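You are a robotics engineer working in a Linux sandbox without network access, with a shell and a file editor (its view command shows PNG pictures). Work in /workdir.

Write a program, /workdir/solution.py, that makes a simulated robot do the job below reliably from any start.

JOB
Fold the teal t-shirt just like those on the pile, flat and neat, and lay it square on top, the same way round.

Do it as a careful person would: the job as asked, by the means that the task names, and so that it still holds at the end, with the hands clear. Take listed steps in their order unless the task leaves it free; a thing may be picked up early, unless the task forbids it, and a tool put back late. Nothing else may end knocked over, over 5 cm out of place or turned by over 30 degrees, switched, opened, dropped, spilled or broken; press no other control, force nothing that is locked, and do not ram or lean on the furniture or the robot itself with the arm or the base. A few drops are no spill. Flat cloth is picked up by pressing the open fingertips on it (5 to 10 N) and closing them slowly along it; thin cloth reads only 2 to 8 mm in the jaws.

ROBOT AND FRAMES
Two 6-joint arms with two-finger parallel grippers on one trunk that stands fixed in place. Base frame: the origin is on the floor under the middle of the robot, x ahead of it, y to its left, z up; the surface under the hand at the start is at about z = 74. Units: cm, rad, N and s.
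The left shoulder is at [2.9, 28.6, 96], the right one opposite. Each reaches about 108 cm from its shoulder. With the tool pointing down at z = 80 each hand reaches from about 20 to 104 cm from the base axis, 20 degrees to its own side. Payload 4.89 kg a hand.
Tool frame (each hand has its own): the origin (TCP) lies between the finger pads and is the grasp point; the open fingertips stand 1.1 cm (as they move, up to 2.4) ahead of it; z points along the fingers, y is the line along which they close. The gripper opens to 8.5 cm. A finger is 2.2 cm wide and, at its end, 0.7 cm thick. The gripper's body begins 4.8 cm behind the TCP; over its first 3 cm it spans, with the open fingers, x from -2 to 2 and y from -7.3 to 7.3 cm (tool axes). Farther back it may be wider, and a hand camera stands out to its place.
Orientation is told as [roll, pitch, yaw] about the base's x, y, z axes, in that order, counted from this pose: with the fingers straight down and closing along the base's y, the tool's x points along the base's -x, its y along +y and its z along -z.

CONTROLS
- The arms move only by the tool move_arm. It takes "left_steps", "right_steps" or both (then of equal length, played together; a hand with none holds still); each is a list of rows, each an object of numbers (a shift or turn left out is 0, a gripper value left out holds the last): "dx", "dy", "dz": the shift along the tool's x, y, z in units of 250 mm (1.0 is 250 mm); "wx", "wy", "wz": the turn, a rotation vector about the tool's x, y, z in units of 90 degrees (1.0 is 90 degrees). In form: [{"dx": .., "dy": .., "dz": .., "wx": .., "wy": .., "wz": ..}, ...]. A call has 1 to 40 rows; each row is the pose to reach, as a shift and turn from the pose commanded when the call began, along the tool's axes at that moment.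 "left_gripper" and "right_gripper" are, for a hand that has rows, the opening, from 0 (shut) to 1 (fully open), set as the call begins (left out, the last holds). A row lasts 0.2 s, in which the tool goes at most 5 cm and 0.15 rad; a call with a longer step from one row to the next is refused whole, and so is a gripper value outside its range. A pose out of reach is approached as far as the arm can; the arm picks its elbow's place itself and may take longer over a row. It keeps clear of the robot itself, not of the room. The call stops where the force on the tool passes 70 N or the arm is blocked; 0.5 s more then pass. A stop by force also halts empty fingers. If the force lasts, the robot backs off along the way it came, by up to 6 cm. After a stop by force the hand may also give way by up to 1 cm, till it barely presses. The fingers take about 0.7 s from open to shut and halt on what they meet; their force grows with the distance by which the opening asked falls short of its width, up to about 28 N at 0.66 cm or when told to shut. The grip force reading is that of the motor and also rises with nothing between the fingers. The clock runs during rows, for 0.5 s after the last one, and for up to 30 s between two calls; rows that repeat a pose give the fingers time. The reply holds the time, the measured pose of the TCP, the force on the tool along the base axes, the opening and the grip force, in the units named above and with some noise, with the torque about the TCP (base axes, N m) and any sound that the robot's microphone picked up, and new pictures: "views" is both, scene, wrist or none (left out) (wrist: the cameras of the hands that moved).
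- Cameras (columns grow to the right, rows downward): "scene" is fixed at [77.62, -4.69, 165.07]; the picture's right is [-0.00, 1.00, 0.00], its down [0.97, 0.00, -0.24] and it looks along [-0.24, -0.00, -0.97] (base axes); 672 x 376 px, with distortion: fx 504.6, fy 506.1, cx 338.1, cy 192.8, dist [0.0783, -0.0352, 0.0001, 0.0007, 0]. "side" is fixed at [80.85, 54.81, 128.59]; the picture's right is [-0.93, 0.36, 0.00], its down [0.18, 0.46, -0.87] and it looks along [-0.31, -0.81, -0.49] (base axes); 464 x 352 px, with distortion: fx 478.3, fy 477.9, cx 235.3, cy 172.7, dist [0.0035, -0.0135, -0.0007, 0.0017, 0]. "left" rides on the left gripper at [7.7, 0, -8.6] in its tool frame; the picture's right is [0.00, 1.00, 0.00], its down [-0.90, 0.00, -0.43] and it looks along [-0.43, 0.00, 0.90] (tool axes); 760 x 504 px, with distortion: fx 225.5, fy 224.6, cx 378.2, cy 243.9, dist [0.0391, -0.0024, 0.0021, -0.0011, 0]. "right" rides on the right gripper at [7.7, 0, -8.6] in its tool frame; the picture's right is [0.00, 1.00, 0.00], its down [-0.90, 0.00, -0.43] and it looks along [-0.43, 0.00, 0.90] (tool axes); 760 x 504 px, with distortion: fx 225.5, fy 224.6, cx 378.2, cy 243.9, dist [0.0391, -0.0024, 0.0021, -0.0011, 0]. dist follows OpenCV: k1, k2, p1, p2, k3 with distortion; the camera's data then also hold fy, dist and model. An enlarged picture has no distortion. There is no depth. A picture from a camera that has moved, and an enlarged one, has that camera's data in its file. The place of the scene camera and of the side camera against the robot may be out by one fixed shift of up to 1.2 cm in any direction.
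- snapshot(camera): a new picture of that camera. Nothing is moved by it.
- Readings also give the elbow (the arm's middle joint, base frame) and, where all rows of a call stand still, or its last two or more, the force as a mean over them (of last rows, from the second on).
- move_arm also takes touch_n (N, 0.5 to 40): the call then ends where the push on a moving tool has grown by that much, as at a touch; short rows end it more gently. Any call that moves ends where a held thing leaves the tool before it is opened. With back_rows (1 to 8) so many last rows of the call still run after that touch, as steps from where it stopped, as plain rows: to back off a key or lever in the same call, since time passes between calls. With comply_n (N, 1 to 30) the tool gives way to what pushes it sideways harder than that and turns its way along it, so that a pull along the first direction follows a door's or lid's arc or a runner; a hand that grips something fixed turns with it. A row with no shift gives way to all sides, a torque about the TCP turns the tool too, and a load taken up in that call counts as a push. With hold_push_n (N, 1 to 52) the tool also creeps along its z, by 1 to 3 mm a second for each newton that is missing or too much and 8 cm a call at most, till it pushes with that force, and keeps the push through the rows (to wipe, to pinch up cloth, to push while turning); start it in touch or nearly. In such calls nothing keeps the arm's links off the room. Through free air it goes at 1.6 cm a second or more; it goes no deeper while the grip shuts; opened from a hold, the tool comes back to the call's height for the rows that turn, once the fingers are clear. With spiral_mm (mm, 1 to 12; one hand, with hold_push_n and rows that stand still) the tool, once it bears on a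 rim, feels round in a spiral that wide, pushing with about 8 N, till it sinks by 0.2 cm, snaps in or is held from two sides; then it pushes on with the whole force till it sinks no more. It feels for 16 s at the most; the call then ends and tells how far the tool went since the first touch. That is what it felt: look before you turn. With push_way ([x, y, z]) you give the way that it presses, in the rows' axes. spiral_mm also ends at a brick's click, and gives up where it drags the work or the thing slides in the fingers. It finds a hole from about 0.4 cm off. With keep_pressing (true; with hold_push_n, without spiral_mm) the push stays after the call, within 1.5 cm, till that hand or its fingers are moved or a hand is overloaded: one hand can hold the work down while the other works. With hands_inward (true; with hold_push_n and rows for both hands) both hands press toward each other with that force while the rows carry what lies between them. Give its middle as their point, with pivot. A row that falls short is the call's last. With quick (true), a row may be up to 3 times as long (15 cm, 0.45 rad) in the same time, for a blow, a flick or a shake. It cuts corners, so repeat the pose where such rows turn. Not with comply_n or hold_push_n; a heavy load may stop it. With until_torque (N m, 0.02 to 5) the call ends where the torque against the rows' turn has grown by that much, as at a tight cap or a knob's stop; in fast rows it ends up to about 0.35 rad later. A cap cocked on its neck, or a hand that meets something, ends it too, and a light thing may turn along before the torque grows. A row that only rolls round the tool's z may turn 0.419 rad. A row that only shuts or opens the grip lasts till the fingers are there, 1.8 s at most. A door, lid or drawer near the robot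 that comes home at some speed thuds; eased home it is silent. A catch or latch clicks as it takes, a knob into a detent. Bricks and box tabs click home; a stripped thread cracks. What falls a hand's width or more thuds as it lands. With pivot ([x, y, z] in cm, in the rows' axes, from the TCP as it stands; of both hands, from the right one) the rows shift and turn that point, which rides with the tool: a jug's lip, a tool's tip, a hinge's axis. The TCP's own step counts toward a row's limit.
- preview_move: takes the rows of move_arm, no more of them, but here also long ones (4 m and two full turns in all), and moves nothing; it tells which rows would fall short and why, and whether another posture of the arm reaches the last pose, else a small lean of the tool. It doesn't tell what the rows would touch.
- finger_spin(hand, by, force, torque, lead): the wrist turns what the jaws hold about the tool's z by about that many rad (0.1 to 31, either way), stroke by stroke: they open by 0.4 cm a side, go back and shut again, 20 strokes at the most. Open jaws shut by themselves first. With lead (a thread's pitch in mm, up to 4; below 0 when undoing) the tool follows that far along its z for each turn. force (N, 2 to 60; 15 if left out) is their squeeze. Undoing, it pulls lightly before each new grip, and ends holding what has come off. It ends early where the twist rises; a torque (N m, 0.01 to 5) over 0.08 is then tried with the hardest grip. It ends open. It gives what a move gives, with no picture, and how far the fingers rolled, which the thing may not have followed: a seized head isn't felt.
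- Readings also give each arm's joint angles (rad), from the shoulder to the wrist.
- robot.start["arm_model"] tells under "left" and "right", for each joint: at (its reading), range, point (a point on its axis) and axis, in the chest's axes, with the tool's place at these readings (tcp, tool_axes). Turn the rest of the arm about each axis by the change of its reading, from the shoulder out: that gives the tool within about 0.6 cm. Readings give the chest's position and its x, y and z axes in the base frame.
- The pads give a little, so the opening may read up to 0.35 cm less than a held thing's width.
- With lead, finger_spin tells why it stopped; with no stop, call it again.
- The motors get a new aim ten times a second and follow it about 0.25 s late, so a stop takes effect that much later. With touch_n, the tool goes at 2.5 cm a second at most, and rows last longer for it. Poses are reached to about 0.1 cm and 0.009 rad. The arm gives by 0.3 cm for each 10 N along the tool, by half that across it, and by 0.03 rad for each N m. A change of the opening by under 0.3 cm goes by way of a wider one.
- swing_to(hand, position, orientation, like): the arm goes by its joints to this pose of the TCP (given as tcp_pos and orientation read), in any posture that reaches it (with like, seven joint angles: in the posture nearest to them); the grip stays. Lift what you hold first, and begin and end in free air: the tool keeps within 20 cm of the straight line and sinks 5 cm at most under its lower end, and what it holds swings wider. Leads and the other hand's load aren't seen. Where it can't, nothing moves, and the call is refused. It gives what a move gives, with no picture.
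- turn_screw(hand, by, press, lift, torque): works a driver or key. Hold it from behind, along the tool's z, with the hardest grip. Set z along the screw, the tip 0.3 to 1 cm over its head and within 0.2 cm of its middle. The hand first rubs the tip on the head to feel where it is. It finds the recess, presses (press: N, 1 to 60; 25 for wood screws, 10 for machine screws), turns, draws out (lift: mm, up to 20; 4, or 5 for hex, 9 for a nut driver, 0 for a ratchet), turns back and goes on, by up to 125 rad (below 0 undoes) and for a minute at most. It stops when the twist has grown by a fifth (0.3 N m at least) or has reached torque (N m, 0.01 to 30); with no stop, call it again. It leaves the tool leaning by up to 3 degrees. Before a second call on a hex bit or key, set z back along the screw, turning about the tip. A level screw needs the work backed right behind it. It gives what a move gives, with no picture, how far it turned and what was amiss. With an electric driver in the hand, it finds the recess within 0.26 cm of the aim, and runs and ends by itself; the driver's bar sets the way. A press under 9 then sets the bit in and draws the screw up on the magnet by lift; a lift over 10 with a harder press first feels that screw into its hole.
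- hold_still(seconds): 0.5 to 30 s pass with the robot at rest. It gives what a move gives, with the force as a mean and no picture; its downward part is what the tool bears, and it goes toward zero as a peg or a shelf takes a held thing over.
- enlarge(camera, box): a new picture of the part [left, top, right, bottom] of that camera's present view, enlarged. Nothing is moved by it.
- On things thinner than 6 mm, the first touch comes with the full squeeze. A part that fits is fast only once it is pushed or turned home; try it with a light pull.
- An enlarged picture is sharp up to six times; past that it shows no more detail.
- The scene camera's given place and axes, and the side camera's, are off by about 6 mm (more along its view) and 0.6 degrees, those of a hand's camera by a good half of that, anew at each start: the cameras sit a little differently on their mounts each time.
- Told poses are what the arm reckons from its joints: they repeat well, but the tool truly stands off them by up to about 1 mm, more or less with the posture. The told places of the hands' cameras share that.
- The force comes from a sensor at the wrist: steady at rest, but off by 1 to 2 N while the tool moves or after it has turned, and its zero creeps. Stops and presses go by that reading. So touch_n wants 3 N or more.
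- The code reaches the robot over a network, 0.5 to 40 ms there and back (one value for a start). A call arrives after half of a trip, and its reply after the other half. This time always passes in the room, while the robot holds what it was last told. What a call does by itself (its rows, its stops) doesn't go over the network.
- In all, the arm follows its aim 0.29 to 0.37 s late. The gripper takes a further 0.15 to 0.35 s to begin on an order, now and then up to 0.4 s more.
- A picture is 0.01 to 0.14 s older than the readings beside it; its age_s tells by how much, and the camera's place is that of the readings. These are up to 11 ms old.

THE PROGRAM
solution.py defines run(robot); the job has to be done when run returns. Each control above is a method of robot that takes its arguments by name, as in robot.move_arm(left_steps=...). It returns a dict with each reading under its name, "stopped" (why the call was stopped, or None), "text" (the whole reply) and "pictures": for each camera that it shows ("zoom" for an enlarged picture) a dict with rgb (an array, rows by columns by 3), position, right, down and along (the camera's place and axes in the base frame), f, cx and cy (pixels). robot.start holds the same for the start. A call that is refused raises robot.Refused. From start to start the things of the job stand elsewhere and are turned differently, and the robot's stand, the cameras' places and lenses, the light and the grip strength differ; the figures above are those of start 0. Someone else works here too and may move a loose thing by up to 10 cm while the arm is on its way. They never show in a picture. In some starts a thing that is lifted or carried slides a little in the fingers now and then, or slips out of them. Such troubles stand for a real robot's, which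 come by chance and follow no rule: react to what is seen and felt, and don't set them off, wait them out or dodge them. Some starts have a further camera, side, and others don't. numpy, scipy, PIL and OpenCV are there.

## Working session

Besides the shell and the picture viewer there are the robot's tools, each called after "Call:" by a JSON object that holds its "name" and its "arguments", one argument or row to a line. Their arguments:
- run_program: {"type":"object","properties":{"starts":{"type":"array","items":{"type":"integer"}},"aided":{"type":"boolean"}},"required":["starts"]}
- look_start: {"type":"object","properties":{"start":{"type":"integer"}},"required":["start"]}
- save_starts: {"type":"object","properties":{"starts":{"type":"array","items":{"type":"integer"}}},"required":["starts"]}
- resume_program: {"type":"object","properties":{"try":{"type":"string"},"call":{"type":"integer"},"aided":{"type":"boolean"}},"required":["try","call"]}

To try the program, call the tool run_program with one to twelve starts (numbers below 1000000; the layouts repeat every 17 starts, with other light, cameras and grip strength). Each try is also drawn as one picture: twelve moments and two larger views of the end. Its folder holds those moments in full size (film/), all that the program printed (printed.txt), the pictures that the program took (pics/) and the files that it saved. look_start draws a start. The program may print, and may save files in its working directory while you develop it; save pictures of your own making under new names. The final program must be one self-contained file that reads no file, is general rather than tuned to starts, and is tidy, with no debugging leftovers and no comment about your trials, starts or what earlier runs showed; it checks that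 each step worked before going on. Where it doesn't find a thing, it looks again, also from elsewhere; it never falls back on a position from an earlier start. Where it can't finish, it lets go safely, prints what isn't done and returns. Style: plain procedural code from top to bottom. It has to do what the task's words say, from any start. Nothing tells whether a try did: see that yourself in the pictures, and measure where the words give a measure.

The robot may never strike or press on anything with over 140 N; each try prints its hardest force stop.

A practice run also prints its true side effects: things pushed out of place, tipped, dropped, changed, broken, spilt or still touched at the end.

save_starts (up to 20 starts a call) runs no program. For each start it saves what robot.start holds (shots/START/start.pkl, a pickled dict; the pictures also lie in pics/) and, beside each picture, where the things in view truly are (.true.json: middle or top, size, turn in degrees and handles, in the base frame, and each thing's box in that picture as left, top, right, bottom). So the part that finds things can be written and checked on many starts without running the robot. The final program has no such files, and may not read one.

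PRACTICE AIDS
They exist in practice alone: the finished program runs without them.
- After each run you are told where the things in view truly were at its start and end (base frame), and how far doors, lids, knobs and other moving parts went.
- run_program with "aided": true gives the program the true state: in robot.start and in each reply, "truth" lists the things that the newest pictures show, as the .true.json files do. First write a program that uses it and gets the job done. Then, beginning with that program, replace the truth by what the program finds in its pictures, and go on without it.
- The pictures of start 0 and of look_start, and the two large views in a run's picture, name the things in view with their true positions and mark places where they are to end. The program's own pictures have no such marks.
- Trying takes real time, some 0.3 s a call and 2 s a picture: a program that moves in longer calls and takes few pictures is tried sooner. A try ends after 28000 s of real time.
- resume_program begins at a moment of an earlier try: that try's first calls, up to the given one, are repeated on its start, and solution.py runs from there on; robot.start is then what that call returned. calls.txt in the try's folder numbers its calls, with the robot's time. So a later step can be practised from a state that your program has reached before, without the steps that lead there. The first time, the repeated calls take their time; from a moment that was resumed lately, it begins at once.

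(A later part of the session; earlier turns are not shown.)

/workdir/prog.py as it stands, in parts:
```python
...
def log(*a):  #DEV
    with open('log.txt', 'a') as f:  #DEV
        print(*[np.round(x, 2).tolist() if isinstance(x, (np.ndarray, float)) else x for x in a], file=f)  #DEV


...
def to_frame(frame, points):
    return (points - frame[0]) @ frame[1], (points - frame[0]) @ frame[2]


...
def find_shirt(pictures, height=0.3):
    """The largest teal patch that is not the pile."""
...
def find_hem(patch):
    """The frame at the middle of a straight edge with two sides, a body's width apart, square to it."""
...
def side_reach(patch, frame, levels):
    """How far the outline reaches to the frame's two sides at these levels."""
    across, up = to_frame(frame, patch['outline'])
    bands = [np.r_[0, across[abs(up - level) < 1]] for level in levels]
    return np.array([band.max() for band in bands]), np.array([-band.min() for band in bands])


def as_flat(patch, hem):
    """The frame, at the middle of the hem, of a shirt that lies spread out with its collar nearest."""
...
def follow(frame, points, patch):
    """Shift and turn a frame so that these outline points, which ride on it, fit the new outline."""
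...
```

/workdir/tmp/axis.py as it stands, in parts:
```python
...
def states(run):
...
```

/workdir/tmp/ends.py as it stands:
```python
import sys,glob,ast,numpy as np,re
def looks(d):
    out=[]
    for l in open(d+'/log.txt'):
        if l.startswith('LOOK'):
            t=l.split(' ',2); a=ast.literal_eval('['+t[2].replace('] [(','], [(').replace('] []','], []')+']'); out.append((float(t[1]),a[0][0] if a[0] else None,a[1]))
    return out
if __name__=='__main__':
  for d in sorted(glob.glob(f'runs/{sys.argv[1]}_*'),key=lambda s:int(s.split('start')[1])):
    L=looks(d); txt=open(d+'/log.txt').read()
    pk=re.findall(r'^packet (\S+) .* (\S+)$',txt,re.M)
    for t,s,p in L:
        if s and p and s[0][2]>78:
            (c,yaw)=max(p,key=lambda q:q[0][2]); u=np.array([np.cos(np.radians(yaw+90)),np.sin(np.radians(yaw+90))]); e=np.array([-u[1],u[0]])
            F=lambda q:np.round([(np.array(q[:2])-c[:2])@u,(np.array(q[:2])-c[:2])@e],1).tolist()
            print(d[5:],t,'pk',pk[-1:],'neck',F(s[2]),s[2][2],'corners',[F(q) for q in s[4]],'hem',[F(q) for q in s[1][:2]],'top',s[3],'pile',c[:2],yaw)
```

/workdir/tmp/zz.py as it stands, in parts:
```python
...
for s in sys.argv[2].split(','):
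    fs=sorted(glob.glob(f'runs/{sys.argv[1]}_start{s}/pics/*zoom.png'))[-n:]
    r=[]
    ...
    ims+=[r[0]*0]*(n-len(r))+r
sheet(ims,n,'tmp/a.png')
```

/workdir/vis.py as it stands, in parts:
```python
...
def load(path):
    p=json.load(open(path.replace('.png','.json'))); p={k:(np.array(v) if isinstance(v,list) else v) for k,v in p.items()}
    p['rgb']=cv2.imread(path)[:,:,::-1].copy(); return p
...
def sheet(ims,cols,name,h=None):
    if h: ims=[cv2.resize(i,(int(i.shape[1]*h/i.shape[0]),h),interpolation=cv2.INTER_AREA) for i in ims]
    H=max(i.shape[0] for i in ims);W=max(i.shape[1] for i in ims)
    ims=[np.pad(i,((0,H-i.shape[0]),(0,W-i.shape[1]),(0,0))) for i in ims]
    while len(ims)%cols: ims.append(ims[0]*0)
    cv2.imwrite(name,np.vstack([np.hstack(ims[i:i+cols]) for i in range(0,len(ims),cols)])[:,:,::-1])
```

View /workdir/runs/023_start44/film.png

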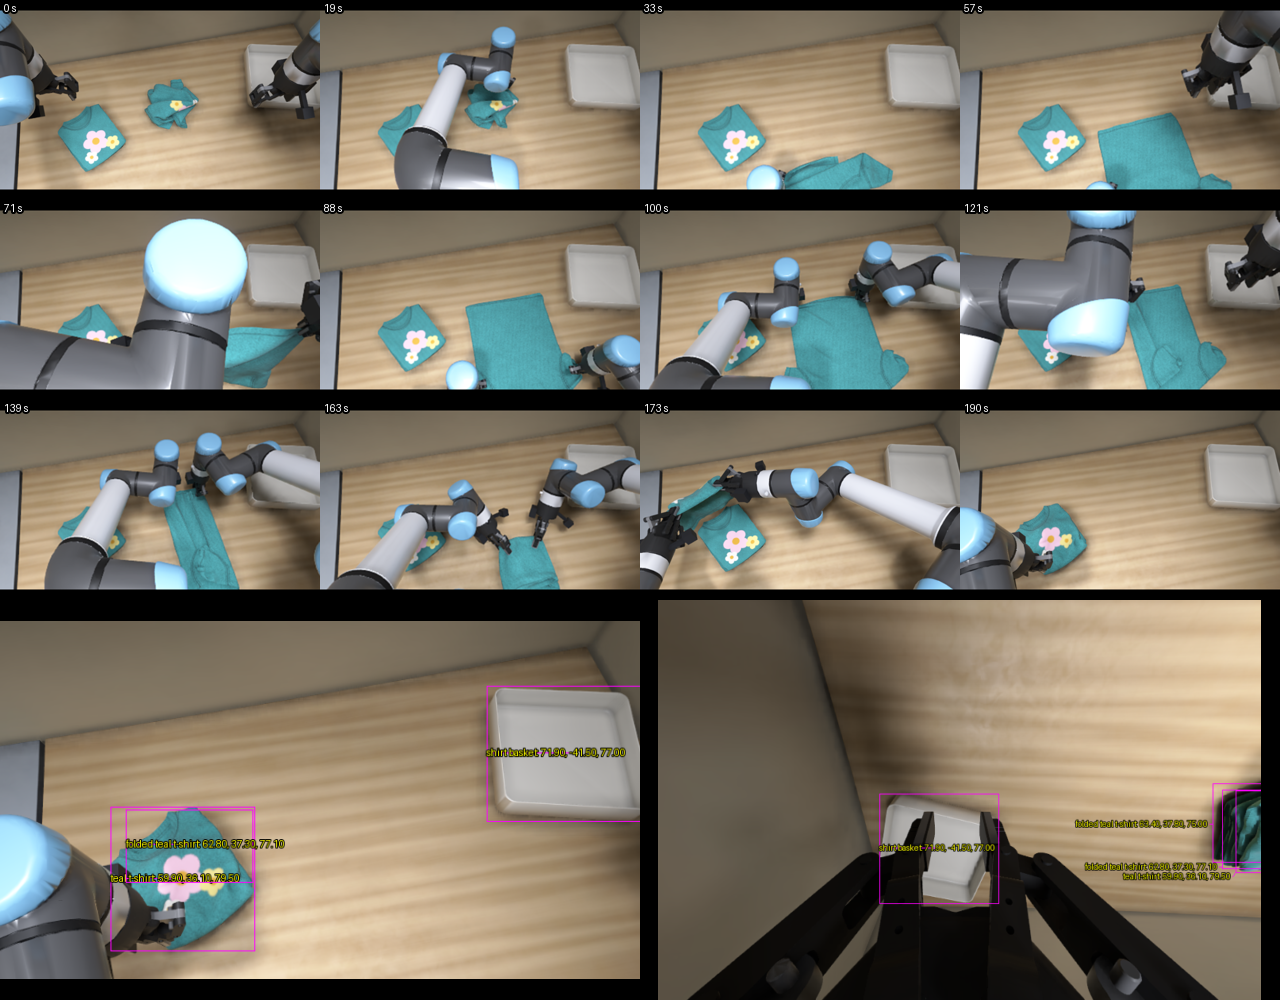

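```bash
cd /workdir; cat > tmp/axis2.py <<'EOF'
import sys; sys.path.insert(0,'/workdir/tmp')
from axis import *
last={}
for k,n,ps,t in states(sys.argv[1]):
    s=P.find_shirt(ps)
    if s is None or s['area']<1200: continue
    hem=P.find_hem(s)
    if hem and P.as_flat(s,hem): last[k]=(n,ps,t,s,hem)
for k,(n,ps,t,s,hem) in last.items():
    fr=P.as_flat(s,hem); neck=np.array(t[2][:2])
    A,U=P.to_frame(hem,s['outline']); lv=np.arange(3,20,2.); l,r=P.side_reach(s,hem,lv); c=np.polyfit(lv,(l-r)/2,1)
    a,u=P.to_frame(hem,neck)
    # collar: the two peaks
    top=U>U.max()-3.0; mid=(A[top].max()+A[top].min())/2
    pl=np.argmax(np.where(A>mid,U+0.3*A,-99)); pr=np.argmax(np.where(A<mid,U-0.3*A,-99))
    hm=P.to_frame(hem,np.mean(t[1][:2],0)[:2])
    one=[P.find_shirt([p]) for p in ps]
    off=[np.round(P.follow(hem,s['outline'],o)[0]-hem[0],2) for o in one]
    print(k,n,'neck err: now %.1f  hem-perp %.1f  sides %.1f  peaks %.1f'%(P.to_frame(fr,neck)[0],a-np.polyval(c,3),a-np.polyval(c,u),a-(A[pl]+A[pr])/2),'| peak gap %.1f dU %.1f len %.1f neck at %.1f'%(A[pl]-A[pr],U[pl]-U[pr],(U[pl]+U[pr])/2,u),'hem mid %.1f %.1f'%(hm[0]-c[1],hm[1]),'slope %.3f'%c[0],off)
EOF
python3 tmp/axis2.py 023
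```

```text
Traceback (most recent call last):
  File "/workdir/tmp/axis2.py", line 4, in <module>
    for k,n,ps,t in states(sys.argv[1]):
                    ~~~~~~^^^^^^^^^^^^^
  File "/workdir/tmp/axis.py", line 17, in states
    assert len(L)==len(ns),(d,len(L),len(ns))
           ^^^^^^^^^^^^^^^
AssertionError: ('runs/023_start38', 16, 17)
```

```bash
cd /workdir; head -12 runs/023_start38/calls.txt | cut -c1-200; cat runs/023_start38/pics/001_left.json; grep -n -B3 -A8 "other arm" runs/023_start38/log.txt | cut -c1-420 | grep -v LOOK | head -30
```

```text
1 1.9 s move_arm
2 4.8 s move_arm
3 5.9 s move_arm
4 8.5 s move_arm
5 10.5 s move_arm
6 13.1 s move_arm
7 14.5 s move_arm
8 16.9 s move_arm
9 19.6 s move_arm
10 20.4 s move_arm
11 26.1 s move_arm
12 33.3 s move_arm
{"position": [41.36, 14.83, 122.25], "right": [-0.0008, 1.0, -0.0007], "down": [0.7371, 0.0011, 0.6758], "along": [0.6758, -0.0001, -0.7371], "f": 225.5, "cx": 378.2, "cy": 243.9, "fy": 224.6, "dist": [0.0391, -0.0024, 0.0021, -0.0011, 0], "model": "radial", "age_s": 0.052}73-t=110.0  ('l', [39.14, 17.81, 76.63], [-0.1, 1.2, 5.6], 0.43, 3.3) ('r', [69.15, 12.33, 76.65], [-0.1, 2.6, 14.2], 0.47, 13.3)
74-t=113.9  ('l', [44.91, -12.08, 77.93], [-1.3, 2.1, 1.3], 0.4, 4.1) ('r', [70.83, 2.95, 76.9], [-0.6, 1.0, 1.7], 0.47, 12.6)
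75-t=115.3  ('l', [44.91, -12.07, 77.93], [-1.1, 1.8, 1.0], 3.01, 0.0) ('r', [70.91, 2.92, 77.05], [-0.2, 0.8, 4.3], 3.04, 0.0)
76:t=116.5  left hand out of reach, approached as far as the arm can: row 3 (row 3: the arm would meet the other arm; short by 3.0 cm and 0.0 rad) ('l', [45.17, -13.42, 85.07], [-1.4, 2.1, 0.6], 3.53, 0.0) ('r', [71.09, 1.6, 87.73], [-0.4, 0.1, 1.2], 3.56, 0.1)
77:t=117.4  left hand out of reach, approached as far as the arm can: row 1 (row 1: the arm would meet the other arm; short by 3.4 cm and 0.0 rad) ('l', [45.26, -13.41, 85.18], [-1.1, 1.4, 0.6], 3.53, 0.0)
78-t=118.6  ('r', [76.08, -3.38, 95.8], [0.7, 0.4, 0.9], 3.56, 0.0)
79-t=121.3  ('l', [52.25, 14.99, 116.42], [0.0, 0.0, 0.0], 3.53, 0.0) ('r', [52.11, -15.01, 116.44], [0.3, 0.0, 0.2], 3.56, 0.1)
81-follow [0.12, -0.02, -0.08] 0.12
82-side [7.4, 7.52, 7.69, 8.0, 8.17, 8.49, 8.57, 8.6, 8.58, 8.7, 8.76, 8.74, 8.7, 8.7, 8.71, 8.74, 8.75, 8.75]
83-PINCH ('right', [45.2, -24.2], 0.19) ('left', [73.2, -15.5], 0.19)
84-t=125.3  ('r', [45.3, -24.25, 76.67], [-1.1, -0.2, 8.6], 3.13, 0.5) ('l', [72.99, -15.56, 76.6], [-1.2, 0.1, 9.7], 3.13, 0.7)
85-t=127.0  ('r', [45.05, -22.86, 76.73], [0.9, -0.8, 6.8], 0.28, 19.4) ('l', [72.77, -14.09, 76.71], [-2.0, -1.5, 11.3], 0.28, 19.3)
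```

```bash
cd /workdir; python3 - <<'EOF'
s=open('tmp/axis.py').read()
s=s.replace("""    assert len(L)==len(ns),(d,len(L),len(ns))
    for n,l in zip(ns,L):
""","""    T={int(l.split()[0]):float(l.split()[1]) for l in open(d+'/calls.txt')}
    for n in ns:
        l=[x for x in L if abs(x[0]-T[int(n)])<0.11]
        if not l: continue
        l=l[0]
""")
open('tmp/axis.py','w').write(s)
EOF
python3 tmp/axis2.py 023; python3 tmp/axis2.py 021
```

```text
Traceback (most recent call last):
  File "/workdir/tmp/axis2.py", line 4, in <module>
    for k,n,ps,t in states(sys.argv[1]):
                    ~~~~~~^^^^^^^^^^^^^
  File "/workdir/tmp/axis.py", line 19, in states
    l=[x for x in L if abs(x[0]-T[int(n)])<0.11]
                                ~^^^^^^^^
KeyError: 79
Traceback (most recent call last):
  File "/workdir/tmp/axis2.py", line 4, in <module>
    for k,n,ps,t in states(sys.argv[1]):
                    ~~~~~~^^^^^^^^^^^^^
  File "/workdir/tmp/axis.py", line 19, in states
    l=[x for x in L if abs(x[0]-T[int(n)])<0.11]
                                ~^^^^^^^^
KeyError: 62
```

```bash
cd /workdir; python3 - <<'EOF'
s=open('tmp/axis.py').read()
a=s.index("    T={int"); b=s.index("        fs=[")
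s=s[:a]+"""    ns=[n for n in ns if all(json.load(open(f))['position'][2]>104 for f in glob.glob(f'{d}/pics/{n}_left.json')+glob.glob(f'{d}/pics/{n}_right.json'))]
    if len(ns)!=len(L): print('skip',d,len(ns),len(L)); continue
    for n,l in zip(ns,L):
"""+s[b:]
open('tmp/axis.py','w').write(s)
EOF
python3 tmp/axis2.py 023; python3 tmp/axis2.py 021
```

```text
34 056 neck err: now 1.4  hem-perp -0.2  sides -0.4  peaks 0.1 | peak gap 10.5 dU -0.5 len 42.3 neck at 41.8 hem mid 0.7 0.3 slope 0.003 [array([-0.04,  0.05]), array([0.07, 0.05])]
35 058 neck err: now -0.7  hem-perp -1.2  sides -1.6  peaks -0.2 | peak gap 11.0 dU 0.1 len 42.2 neck at 41.0 hem mid 0.2 -0.2 slope 0.009 [array([-0.27, -0.13]), array([0.26, 0.2 ])]
36 057 neck err: now 0.7  hem-perp 2.0  sides 1.6  peaks 0.1 | peak gap 10.8 dU 0.7 len 41.7 neck at 40.4 hem mid 0.2 -0.3 slope 0.010 [array([ 0.07, -0.12]), array([-0.02,  0.2 ])]
37 055 neck err: now 1.1  hem-perp -0.4  sides -1.2  peaks -0.1 | peak gap 11.0 dU -0.6 len 41.6 neck at 41.2 hem mid 0.5 0.8 slope 0.020 [array([-0.22,  0.28]), array([ 0.24, -0.22])]
38 057 neck err: now 2.5  hem-perp 0.2  sides -0.5  peaks 0.0 | peak gap 10.9 dU -1.2 len 42.6 neck at 41.9 hem mid 0.1 1.1 slope 0.018 [array([-0.31, -0.32]), array([0.4 , 0.46])]
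39 054 neck err: now 0.9  hem-perp 0.2  sides 0.2  peaks 0.2 | peak gap 10.7 dU -0.3 len 42.0 neck at 40.7 hem mid 0.9 -0.3 slope -0.001 [array([-0.31,  0.07]), array([ 0.4 , -0.05])]
41 056 neck err: now -1.3  hem-perp -0.8  sides -0.3  peaks 0.1 | peak gap 11.3 dU 0.1 len 41.6 neck at 40.7 hem mid 0.5 0.2 slope -0.013 [array([ 0.13, -0.01]), array([-0.1 , -0.01])]
43 055 neck err: now 0.9  hem-perp 0.5  sides 0.0  peaks 0.5 | peak gap 11.0 dU -0.5 len 41.9 neck at 40.8 hem mid 0.6 -0.2 slope 0.013 [array([0.26, 0.39]), array([-0.19, -0.21])]
44 056 neck err: now 0.6  hem-perp -0.5  sides -0.8  peaks -0.1 | peak gap 10.7 dU -0.3 len 42.5 neck at 41.6 hem mid 0.4 0.5 slope 0.007 [array([-0.28,  0.08]), array([0.36, 0.06])]
46 056 neck err: now -0.3  hem-perp -0.6  sides -0.8  peaks 0.4 | peak gap 10.2 dU -0.3 len 42.0 neck at 40.8 hem mid 0.1 0.0 slope 0.005 [array([ 0.07, -0.09]), array([-0.08,  0.24])]
47 055 neck err: now -0.3  hem-perp -0.8  sides 0.1  peaks 0.1 | peak gap 11.0 dU -0.2 len 42.6 neck at 41.7 hem mid 0.5 1.0 slope -0.024 [array([ 0.25, -0.09]), array([-0.28,  0.21])]
50 057 neck err: now 1.0  hem-perp 1.0  sides 0.1  peaks 0.4 | peak gap 11.1 dU -0.6 len 42.8 neck at 41.7 hem mid 0.8 0.1 slope 0.022 [array([-0.18, -0.17]), array([0.14, 0.08])]
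skip runs/021_start1 18 19
skip runs/021_start2 16 17
skip runs/021_start8 19 20
skip runs/021_start9 10 12
skip runs/021_start10 15 16
skip runs/021_start16 19 20
0 036 neck err: now -1.8  hem-perp -2.1  sides -0.9  peaks -1.8 | peak gap 19.0 dU -0.8 len 40.5 neck at 41.2 hem mid 0.4 0.5 slope -0.032 [array([0.  , 0.08]), array([0.02, 0.01])]
7 038 neck err: now -2.1  hem-perp -2.2  sides -1.9  peaks -1.0 | peak gap 8.6 dU 1.1 len 42.1 neck at 41.7 hem mid -0.0 0.9 slope -0.008 [array([ 0.16, -0.28]), array([-0.23,  0.49])]
12 052 neck err: now -0.0  hem-perp -0.3  sides -1.3  peaks 0.2 | peak gap 10.4 dU -0.2 len 42.8 neck at 42.2 hem mid 0.6 0.5 slope 0.024 [array([-0.17, -0.06]), array([0.21, 0.15])]
```

```bash
cd /workdir; cat > tmp/axis3.py <<'EOF'
import sys; sys.path.insert(0,'/workdir/tmp')
from axis import *
seq={}
for k,n,ps,t in states(sys.argv[1]):
    s=P.find_shirt(ps)
    if s is None: continue
    hem=P.find_hem(s) if s['area']>1200 else None
    if hem and P.as_flat(s,hem): seq[k]=[(n,ps,t,s,P.as_flat(s,hem))]
    elif k in seq: seq[k].append((n,ps,t,P.find_shirt(ps,0.6 if len(seq[k])<3 else 1.2)))
for k,q in seq.items():
    fr=q[0][4]; out=[]
    for n,ps,t,s,*_ in q[:4]:
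        a,u=P.to_frame(fr,np.array(t[2][:2])); l,r=P.side_reach(s,fr,[4,22,34])
        out.append('neck %.1f,%.1f L %s R %s'%(a,u,l.round(1),r.round(1)))
    print(k,' | '.join([out[0][:14]]+out[1:]))
EOF
python3 tmp/axis3.py 023; grep -A3 -E "^PINCH" runs/023_start43/log.txt | grep -v LOOK | cut -c1-200 | tail -24
```

```text
34 neck 1.4,41.8  | neck 1.4,41.7 L [7.4 8.2 8. ] R [16.2 14.9 17.9] | neck 1.4,41.7 L [7.5 8.2 8. ] R [9.  9.  8.7] | neck 1.3,41.6 L [0.  8.7 8.3] R [-0.   9.2  9.5]
35 neck -0.7,41.1 | neck -0.7,41.1 L [9.1 9.5 9.4] R [15.9 15.6 22.1] | neck -0.7,41.1 L [9.1 9.4 9.4] R [8.4 8.6 8.6] | neck -0.7,41.2 L [0.  9.9 9.7] R [-0.   8.8  8.8]
36 neck 0.7,40.5  | neck 0.6,40.5 L [7.5 8.2 8.3] R [15.6 15.9 18.8] | neck 0.6,40.5 L [7.8 8.2 8.3] R [8.2 8.9 9. ] | neck 0.5,40.1 L [0.  8.7 8.8] R [-0.   9.4  9.2]
37 neck 1.1,41.2  | neck 1.1,41.1 L [8.4 9.  9. ] R [16.1 14.8 20.6] | neck 1.1,41.1 L [8.6 9.  9. ] R [8.4 8.7 8.5] | neck 0.9,41.3 L [0.  9.7 9.3] R [-0.   8.4  8.6]
38 neck 2.5,41.8  | neck 2.6,41.8 L [7.5 8.8 8.8] R [16.4 14.5 19.4] | neck 2.5,41.8 L [7.7 8.8 8.8] R [8.4 8.7 8.6] | neck 2.5,41.8 L [0.  9.2 8.8] R [-0.   9.3  9. ]
39 neck 0.9,40.6  | neck 0.9,40.5 L [7.4 8.1 8.3] R [15.7 15.  20.6] | neck 0.9,40.5 L [7.4 8.1 8.2] R [8.2 8.8 8.6] | neck 0.9,40.5 L [0.  8.3 8.6] R [-0.   9.2  8.6]
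41 neck -1.3,40.7 | neck -1.2,40.6 L [7.1 7.9 8.1] R [15.5 16.  20.9] | neck -1.0,40.7 L [7.3 7.9 8.3] R [9.  9.3 8.8] | neck -1.3,41.1 L [0.  8.8 8.2] R [-0.   9.5  8.9]
43 neck 0.9,40.8  | neck 0.8,40.8 L [7.1 7.9 7.6] R [15.9 15.4 20.5] | neck 0.9,40.8 L [7.1 7.9 7.6] R [9.  9.4 9.2] | neck 0.8,40.8 L [0.  8.6 7.8] R [-0.   9.7  9.2]
44 neck 0.6,41.6  | neck 0.6,41.6 L [8.6 8.9 8.7] R [16.  15.2 21.8] | neck 0.6,41.6 L [8.9 8.9 8.7] R [8.7 8.9 8.8] | neck 0.6,41.6 L [ 0.   9.2 10.3] R [-0.   9.1  9.1]
46 neck -0.3,40.8 | neck -0.3,40.8 L [8.1 8.4 8.1] R [16.  15.6 21.2] | neck -0.3,40.8 L [8.6 8.4 8.1] R [8.  8.9 9. ] | neck -0.4,40.8 L [0.  8.7 8.1] R [-0.   9.1  8.7]
47 neck -0.3,41.7 | neck -0.5,41.8 L [8.6 9.1 9. ] R [15.9 15.9 23.9] | neck -0.5,41.8 L [9.1 9.3 9. ] R [8.6 9.2 9.3] | neck -0.5,41.8 L [0.  9.8 9.9] R [-0.   9.2  9.6]
50 neck 1.0,41.7  | neck 0.9,41.8 L [7.9 8.2 8.4] R [15.9 15.6 22.3] | neck 0.9,41.8 L [8.1 8.2 8.4] R [9.1 9.1 8.9] | neck 0.8,41.9 L [0.  8.7 8.7] R [-0.   9.1  9.1]
PINCH ('left', [37.5, 17.5], -0.03) ('right', [38.5, -19.0], -0.03)
t=80.7  ('l', [37.56, 17.55, 76.46], [0.3, -2.5, 11.5], 3.53, 1.5) ('r', [38.43, -19.11, 76.52], [-2.1, -0.2, 7.0], 3.61, 0.4)
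t=82.1  ('l', [37.6, 17.52, 76.63], [2.5, -3.8, 10.1], 0.39, 28.0) ('r', [38.48, -19.06, 76.64], [-1.4, 0.3, 8.3], 0.25, 27.5)
t=83.0  ('l', [37.55, 17.62, 77.56], [2.1, -1.9, 0.9], 0.39, 28.0) ('r', [38.35, -19.14, 77.67], [-1.0, -0.3, -0.7], 0.25, 28.0)
--
PINCH ('left', [69.6, 13.5], -1.6) ('right', [68.7, -14.4], 1.54)
t=93.6  ('l', [69.67, 13.41, 76.54], [-2.6, 2.9, 5.8], 3.53, 0.8) ('r', [68.78, -14.43, 76.45], [0.2, -1.0, 11.5], 3.61, 1.4)
t=95.1  ('l', [69.64, 13.42, 76.6], [-3.8, 2.2, 8.2], 0.36, 27.7) ('r', [68.71, -14.4, 76.58], [-2.2, 0.6, 14.9], 0.31, 27.2)
t=96.3  ('l', [72.55, 13.34, 77.22], [-2.9, 1.8, -1.0], 0.36, 28.1) ('r', [71.71, -14.56, 76.96], [0.2, 0.6, 1.0], 0.31, 28.1)
--
PINCH ('left', [40.8, 19.0], 0.02) ('right', [71.8, 14.2], 0.02)
t=105.5  ('l', [40.77, 18.94, 76.56], [-1.2, 0.3, 8.9], 3.0, 0.7) ('r', [71.72, 14.28, 76.51], [-1.3, 0.0, 14.1], 3.05, 1.0)
t=107.3  ('l', [40.82, 17.48, 76.61], [-5.7, 3.0, 26.2], 0.39, 2.5) ('r', [71.78, 12.87, 76.61], [-0.4, 1.1, 14.1], 0.36, 27.4)
t=111.2  ('l', [41.1, -2.28, 77.99], [0.2, 0.1, 1.2], 0.31, 28.1) ('r', [71.93, 2.48, 76.82], [-1.5, 1.0, 1.0], 0.36, 27.6)
--
PINCH ('right', [41.8, -20.8], 0.01) ('left', [72.0, -15.0], 0.01)
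t=121.2  ('r', [41.8, -20.75, 76.55], [-1.3, 0.7, 9.9], 3.05, 0.7) ('l', [71.83, -15.14, 76.61], [-0.4, 0.3, 6.1], 3.05, 0.0)
t=123.0  ('r', [41.75, -19.28, 76.59], [-2.6, -1.1, 9.8], 0.28, 27.5) ('l', [71.82, -13.71, 76.67], [0.4, -2.1, 6.5], 0.25, 27.4)
t=126.9  ('r', [41.45, 0.83, 77.69], [0.4, -0.5, 1.8], 0.28, 27.7) ('l', [71.74, -3.17, 77.22], [0.9, 0.0, 0.3], 0.25, 27.3)
--
PINCH ('left', [73.8, 5.3], -1.56) ('right', [73.1, -7.7], 1.59)
t=135.8  ('l', [73.87, 5.17, 76.67], [-2.5, 2.6, 7.5], 3.56, 1.3) ('r', [73.14, -7.75, 76.59], [0.4, -0.3, 14.8], 3.56, 2.3)
t=138.7  ('l', [72.2, 5.12, 76.82], [-1.2, 0.9, 9.9], 0.67, 10.9) ('r', [71.52, -7.74, 76.73], [1.4, 0.2, 16.2], 0.36, 27.6)
t=143.8  ('l', [35.13, 4.71, 78.6], [-2.0, 2.1, 0.7], 0.59, 8.2) ('r', [36.33, -8.34, 78.48], [1.6, 0.0, 2.1], 0.36, 27.8)
```

```bash
cd /workdir; cat > tmp/fin.py <<'EOF'
import glob,cv2,sys; sys.path.insert(0,'/workdir')
from vis import *
ims=[]
for spec in sys.argv[1].split(','):
  for d in sorted(glob.glob(f'runs/{spec}'),key=lambda s:int(s.split('start')[1])):
    for i in eval(sys.argv[2]) if len(sys.argv)>2 else [-1]:
        f=sorted(glob.glob(d+'/pics/*zoom.png'))[i]
        im=cv2.imread(f)[:,:,::-1].copy(); h,w=im.shape[:2]; S=int(sys.argv[4]) if len(sys.argv)>4 else 440
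        im=cv2.resize(im,(int(w*S/h),S),interpolation=cv2.INTER_AREA)
        g=im.astype(float); im=np.clip(g*(150/np.median(g[...,1])),0,255).astype(np.uint8)
        cv2.putText(im,d[5:],(5,22),0,0.7,(255,0,0),2); ims.append(im)
sheet(ims,int(sys.argv[3]) if len(sys.argv)>3 else 4,'tmp/a.png')
EOF
python3 tmp/fin.py '023_*,021_start12,021_start2,020_start3,020_start14'
```

```text
(no output)
```

View /workdir/tmp/a.png

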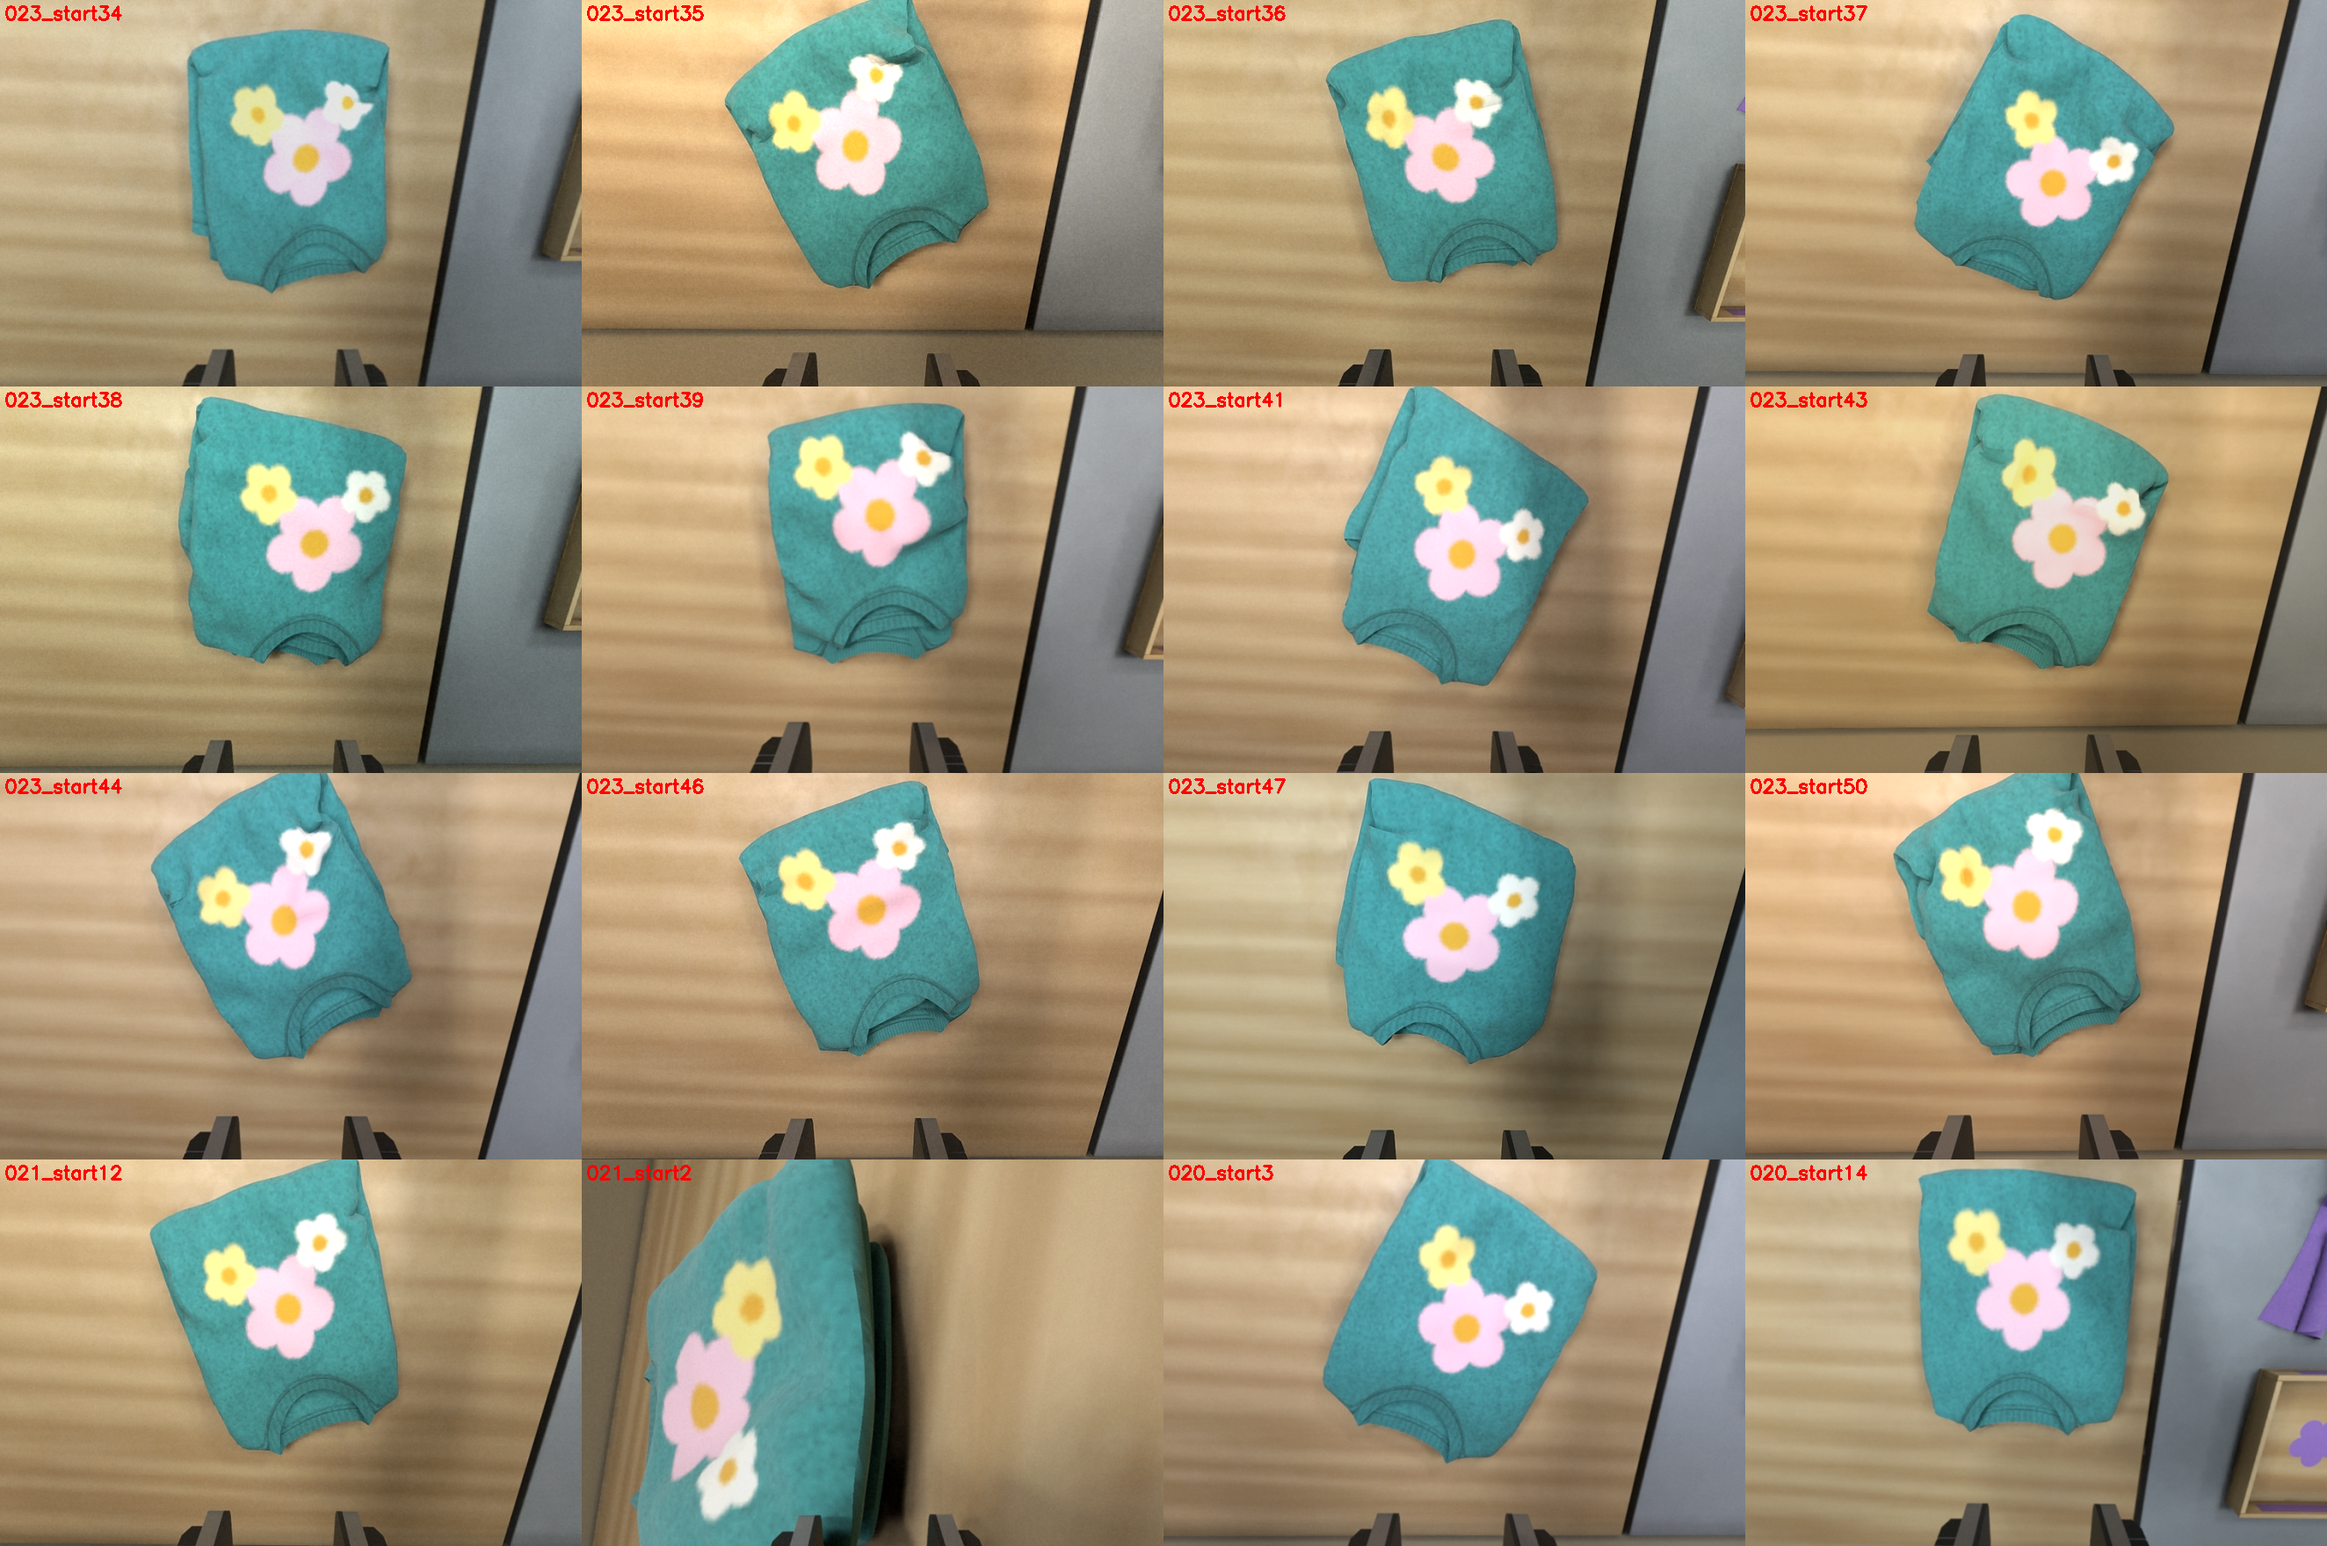

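```bash
cd /workdir; grep -v LOOK runs/023_start41/log.txt | grep -A5 PINCH | tail -7 | cut -c1-220; echo; grep -v LOOK runs/023_start46/log.txt | grep -B3 -A3 "passed its" | cut -c1-250; echo; python3 - <<'EOF'
import glob,re,ast
import numpy as np
# all pinch closings: duration, opening, finger force, push
for d in sorted(glob.glob('runs/023_*')):
    L=[l for l in open(d+'/log.txt') if not l.startswith('LOOK')]
    out=[]
    for i,l in enumerate(L):
        if l.startswith('PINCH'):
            for j in range(i+1,i+7):
                v=[ast.literal_eval(x) for x in re.findall(r"\('[lr]'.*?\)",L[j])]
                if v and v[0][3]<2:
                    out.append(' '.join('%s%.2f/%.0f/%.0f'%(x[0],x[3],x[4],x[2][2]) for x in v)); break
    print(d[-2:],' | '.join(out))
EOF
```

```text
--
PINCH ('left', [73.6, 5.3], -1.63) ('right', [73.2, -7.7], 1.51)
t=141.5  ('l', [73.62, 5.3, 76.69], [0.3, 7.2, 10.3], 3.57, 1.8) ('r', [73.42, -7.78, 76.77], [-1.8, -3.5, 11.4], 3.59, 2.0)
t=143.2  ('l', [72.04, 5.4, 76.8], [3.9, 6.8, 12.2], 0.44, 22.6) ('r', [71.8, -7.69, 76.89], [2.5, -2.7, 11.7], 0.32, 21.9)
t=148.5  ('l', [35.12, 7.67, 78.59], [1.7, 4.6, 1.4], 0.4, 21.6) ('r', [34.05, -5.37, 78.5], [0.5, -2.0, 1.3], 0.23, 22.4)
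t=150.0  ('l', [35.12, 7.68, 78.58], [2.1, 5.0, 1.9], 3.0, 0.1) ('r', [34.04, -5.37, 78.49], [-0.1, -2.2, 1.5], 3.04, 0.0)
t=153.9  ('l', [69.55, 40.77, 110.3], [-0.4, 0.5, 0.7], 3.49, 0.1)

side [7.91, 8.13, 8.17, 8.35, 8.33, 8.44, 8.54, 8.53, 8.51, 8.49, 8.47, 8.45, 8.23, 8.17, 8.15, 8.13, 8.11, 7.9]
PINCH ('right', [43.5, -27.0], -0.01) ('left', [72.2, -20.5], -0.01)
t=120.7  ('r', [43.46, -26.93, 76.53], [-1.9, 1.4, 12.3], 3.04, 1.9) ('l', [71.86, -20.44, 76.72], [-1.6, -0.4, 7.5], 3.0, 0.8)
t=123.3 stopped in row 2 (right hand): the force on the tool passed its limit  ('r', [43.64, -25.47, 76.66], [-0.3, -0.4, 2.8], 0.23, 42.7) ('l', [71.88, -18.93, 76.81], [-0.6, -0.1, 4.0], 0.3, 11.7)
t=128.0  ('r', [43.64, -1.38, 77.87], [1.2, 0.9, 1.5], 0.23, 42.0) ('l', [72.42, -7.44, 77.07], [0.1, -0.6, 0.1], 0.3, 11.8)
t=129.5  ('r', [43.75, -1.4, 77.87], [1.0, 1.0, 1.5], 3.04, 0.1) ('l', [72.43, -7.41, 77.16], [1.0, -0.3, 2.2], 3.04, 0.0)
t=133.2  ('l', [52.05, 15.08, 116.24], [0.1, 0.3, 0.2], 3.57, 0.2) ('r', [51.98, -14.95, 116.34], [-0.4, 0.2, 0.4], 3.53, 0.1)

34 l0.65/17/10 | r0.43/11/8 | l0.25/34/6 r0.29/34/12 | l0.32/10/5 r0.40/34/6 | l0.65/6/8 r0.14/34/11 | l0.25/24/28 r0.40/7/9 | r0.43/34/10 l0.25/34/11 | l0.32/33/11 r0.40/34/12
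35 l0.68/24/10 | r0.36/28/10 | l0.24/28/10 r0.28/27/9 | l0.28/28/15 r0.32/28/11 | l0.24/28/5 r0.32/28/7 | l0.24/28/6 r0.24/28/6 | r0.48/4/6 l0.24/28/6 | l0.32/28/8 r0.36/28/7
36 l0.65/13/11 | r0.29/34/6 | l0.29/33/10 r0.29/34/10 | l0.29/34/5 r0.29/34/21 | l0.24/34/9 r0.36/34/11 | l0.32/33/57 r0.40/34/7 | r0.29/9/18 l0.40/8/10 | l0.32/34/11 r0.29/33/13
37 l0.77/14/9 | r0.48/5/11 | l0.29/22/11 r0.29/22/12 | l0.26/22/8 r0.38/22/11 | l0.35/22/10 r0.26/22/9 | l0.26/22/3 r0.38/5/7 | r0.38/9/22 l0.48/4/6 | l0.32/22/11 r0.32/22/9
38 l0.71/11/12 | r0.40/20/6 | l0.25/20/11 r0.28/20/10 | l0.28/19/53 r0.37/20/9 | l0.37/20/9 r0.19/19/11 | l0.43/3/6 r0.47/13/14 | r0.28/19/7 l0.28/19/11 | l0.37/19/12 r0.37/20/10
39 l0.56/32/14 | r0.28/45/9 | l0.28/44/11 r0.28/44/14 | l0.32/45/24 r0.28/44/0 | l0.32/45/11 r0.28/45/14 | l0.32/45/28 r0.35/12/8 | r0.35/9/8 l0.24/45/8 | l0.32/44/14 r0.66/7/17
41 l0.63/13/9 | r0.36/7/55 | l0.48/22/14 r0.27/22/13 | l0.36/22/9 r0.32/23/12 | l0.23/22/10 r0.53/13/9 | l0.40/22/15 r0.32/22/9 | r0.32/22/13 l0.44/22/9 | l0.44/23/12 r0.32/22/12
43 l0.67/11/10 | r0.28/27/8 | l0.36/28/8 r0.28/28/12 | l0.39/28/10 r0.25/28/8 | l0.36/28/8 r0.31/27/15 | l0.39/2/26 r0.36/27/14 | r0.28/28/10 l0.25/27/6 | l0.67/11/10 r0.36/28/16
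44 l0.64/19/8 | r0.38/6/11 | l0.32/34/7 r0.26/34/16 | l0.29/34/11 r0.29/34/7 | l0.32/34/4 r0.29/34/16 | l0.29/34/4 r0.26/34/11 | r0.29/34/7 l0.32/14/6 | l0.32/34/6 r0.35/34/18
46 l0.65/16/10 | r0.27/42/12 | l0.30/42/9 r0.34/42/10 | l0.30/42/15 r0.23/42/15 | l0.30/42/7 r0.34/41/8 | l0.30/41/12 r0.23/42/10 | r0.23/43/3 l0.30/12/4 | l0.30/42/13 r0.30/42/12
47 l0.59/24/10 | r0.31/30/9 | l0.25/30/9 r0.28/29/10 | l0.25/29/16 r0.37/30/22 | l0.31/30/8 r0.28/30/7 | l0.31/30/19 r0.31/30/7 | r0.28/30/44 l0.28/30/7 | l0.31/30/13 r0.31/30/9
50 l0.56/26/11 | r0.29/41/11 | l0.24/40/11 r0.24/41/12 | l0.64/6/2 r0.29/41/6 | l0.29/41/10 r0.29/41/10 | l0.40/41/16 r0.32/12/11 | r0.32/41/4 l0.24/41/9 | l0.32/40/12 r0.35/40/12
```

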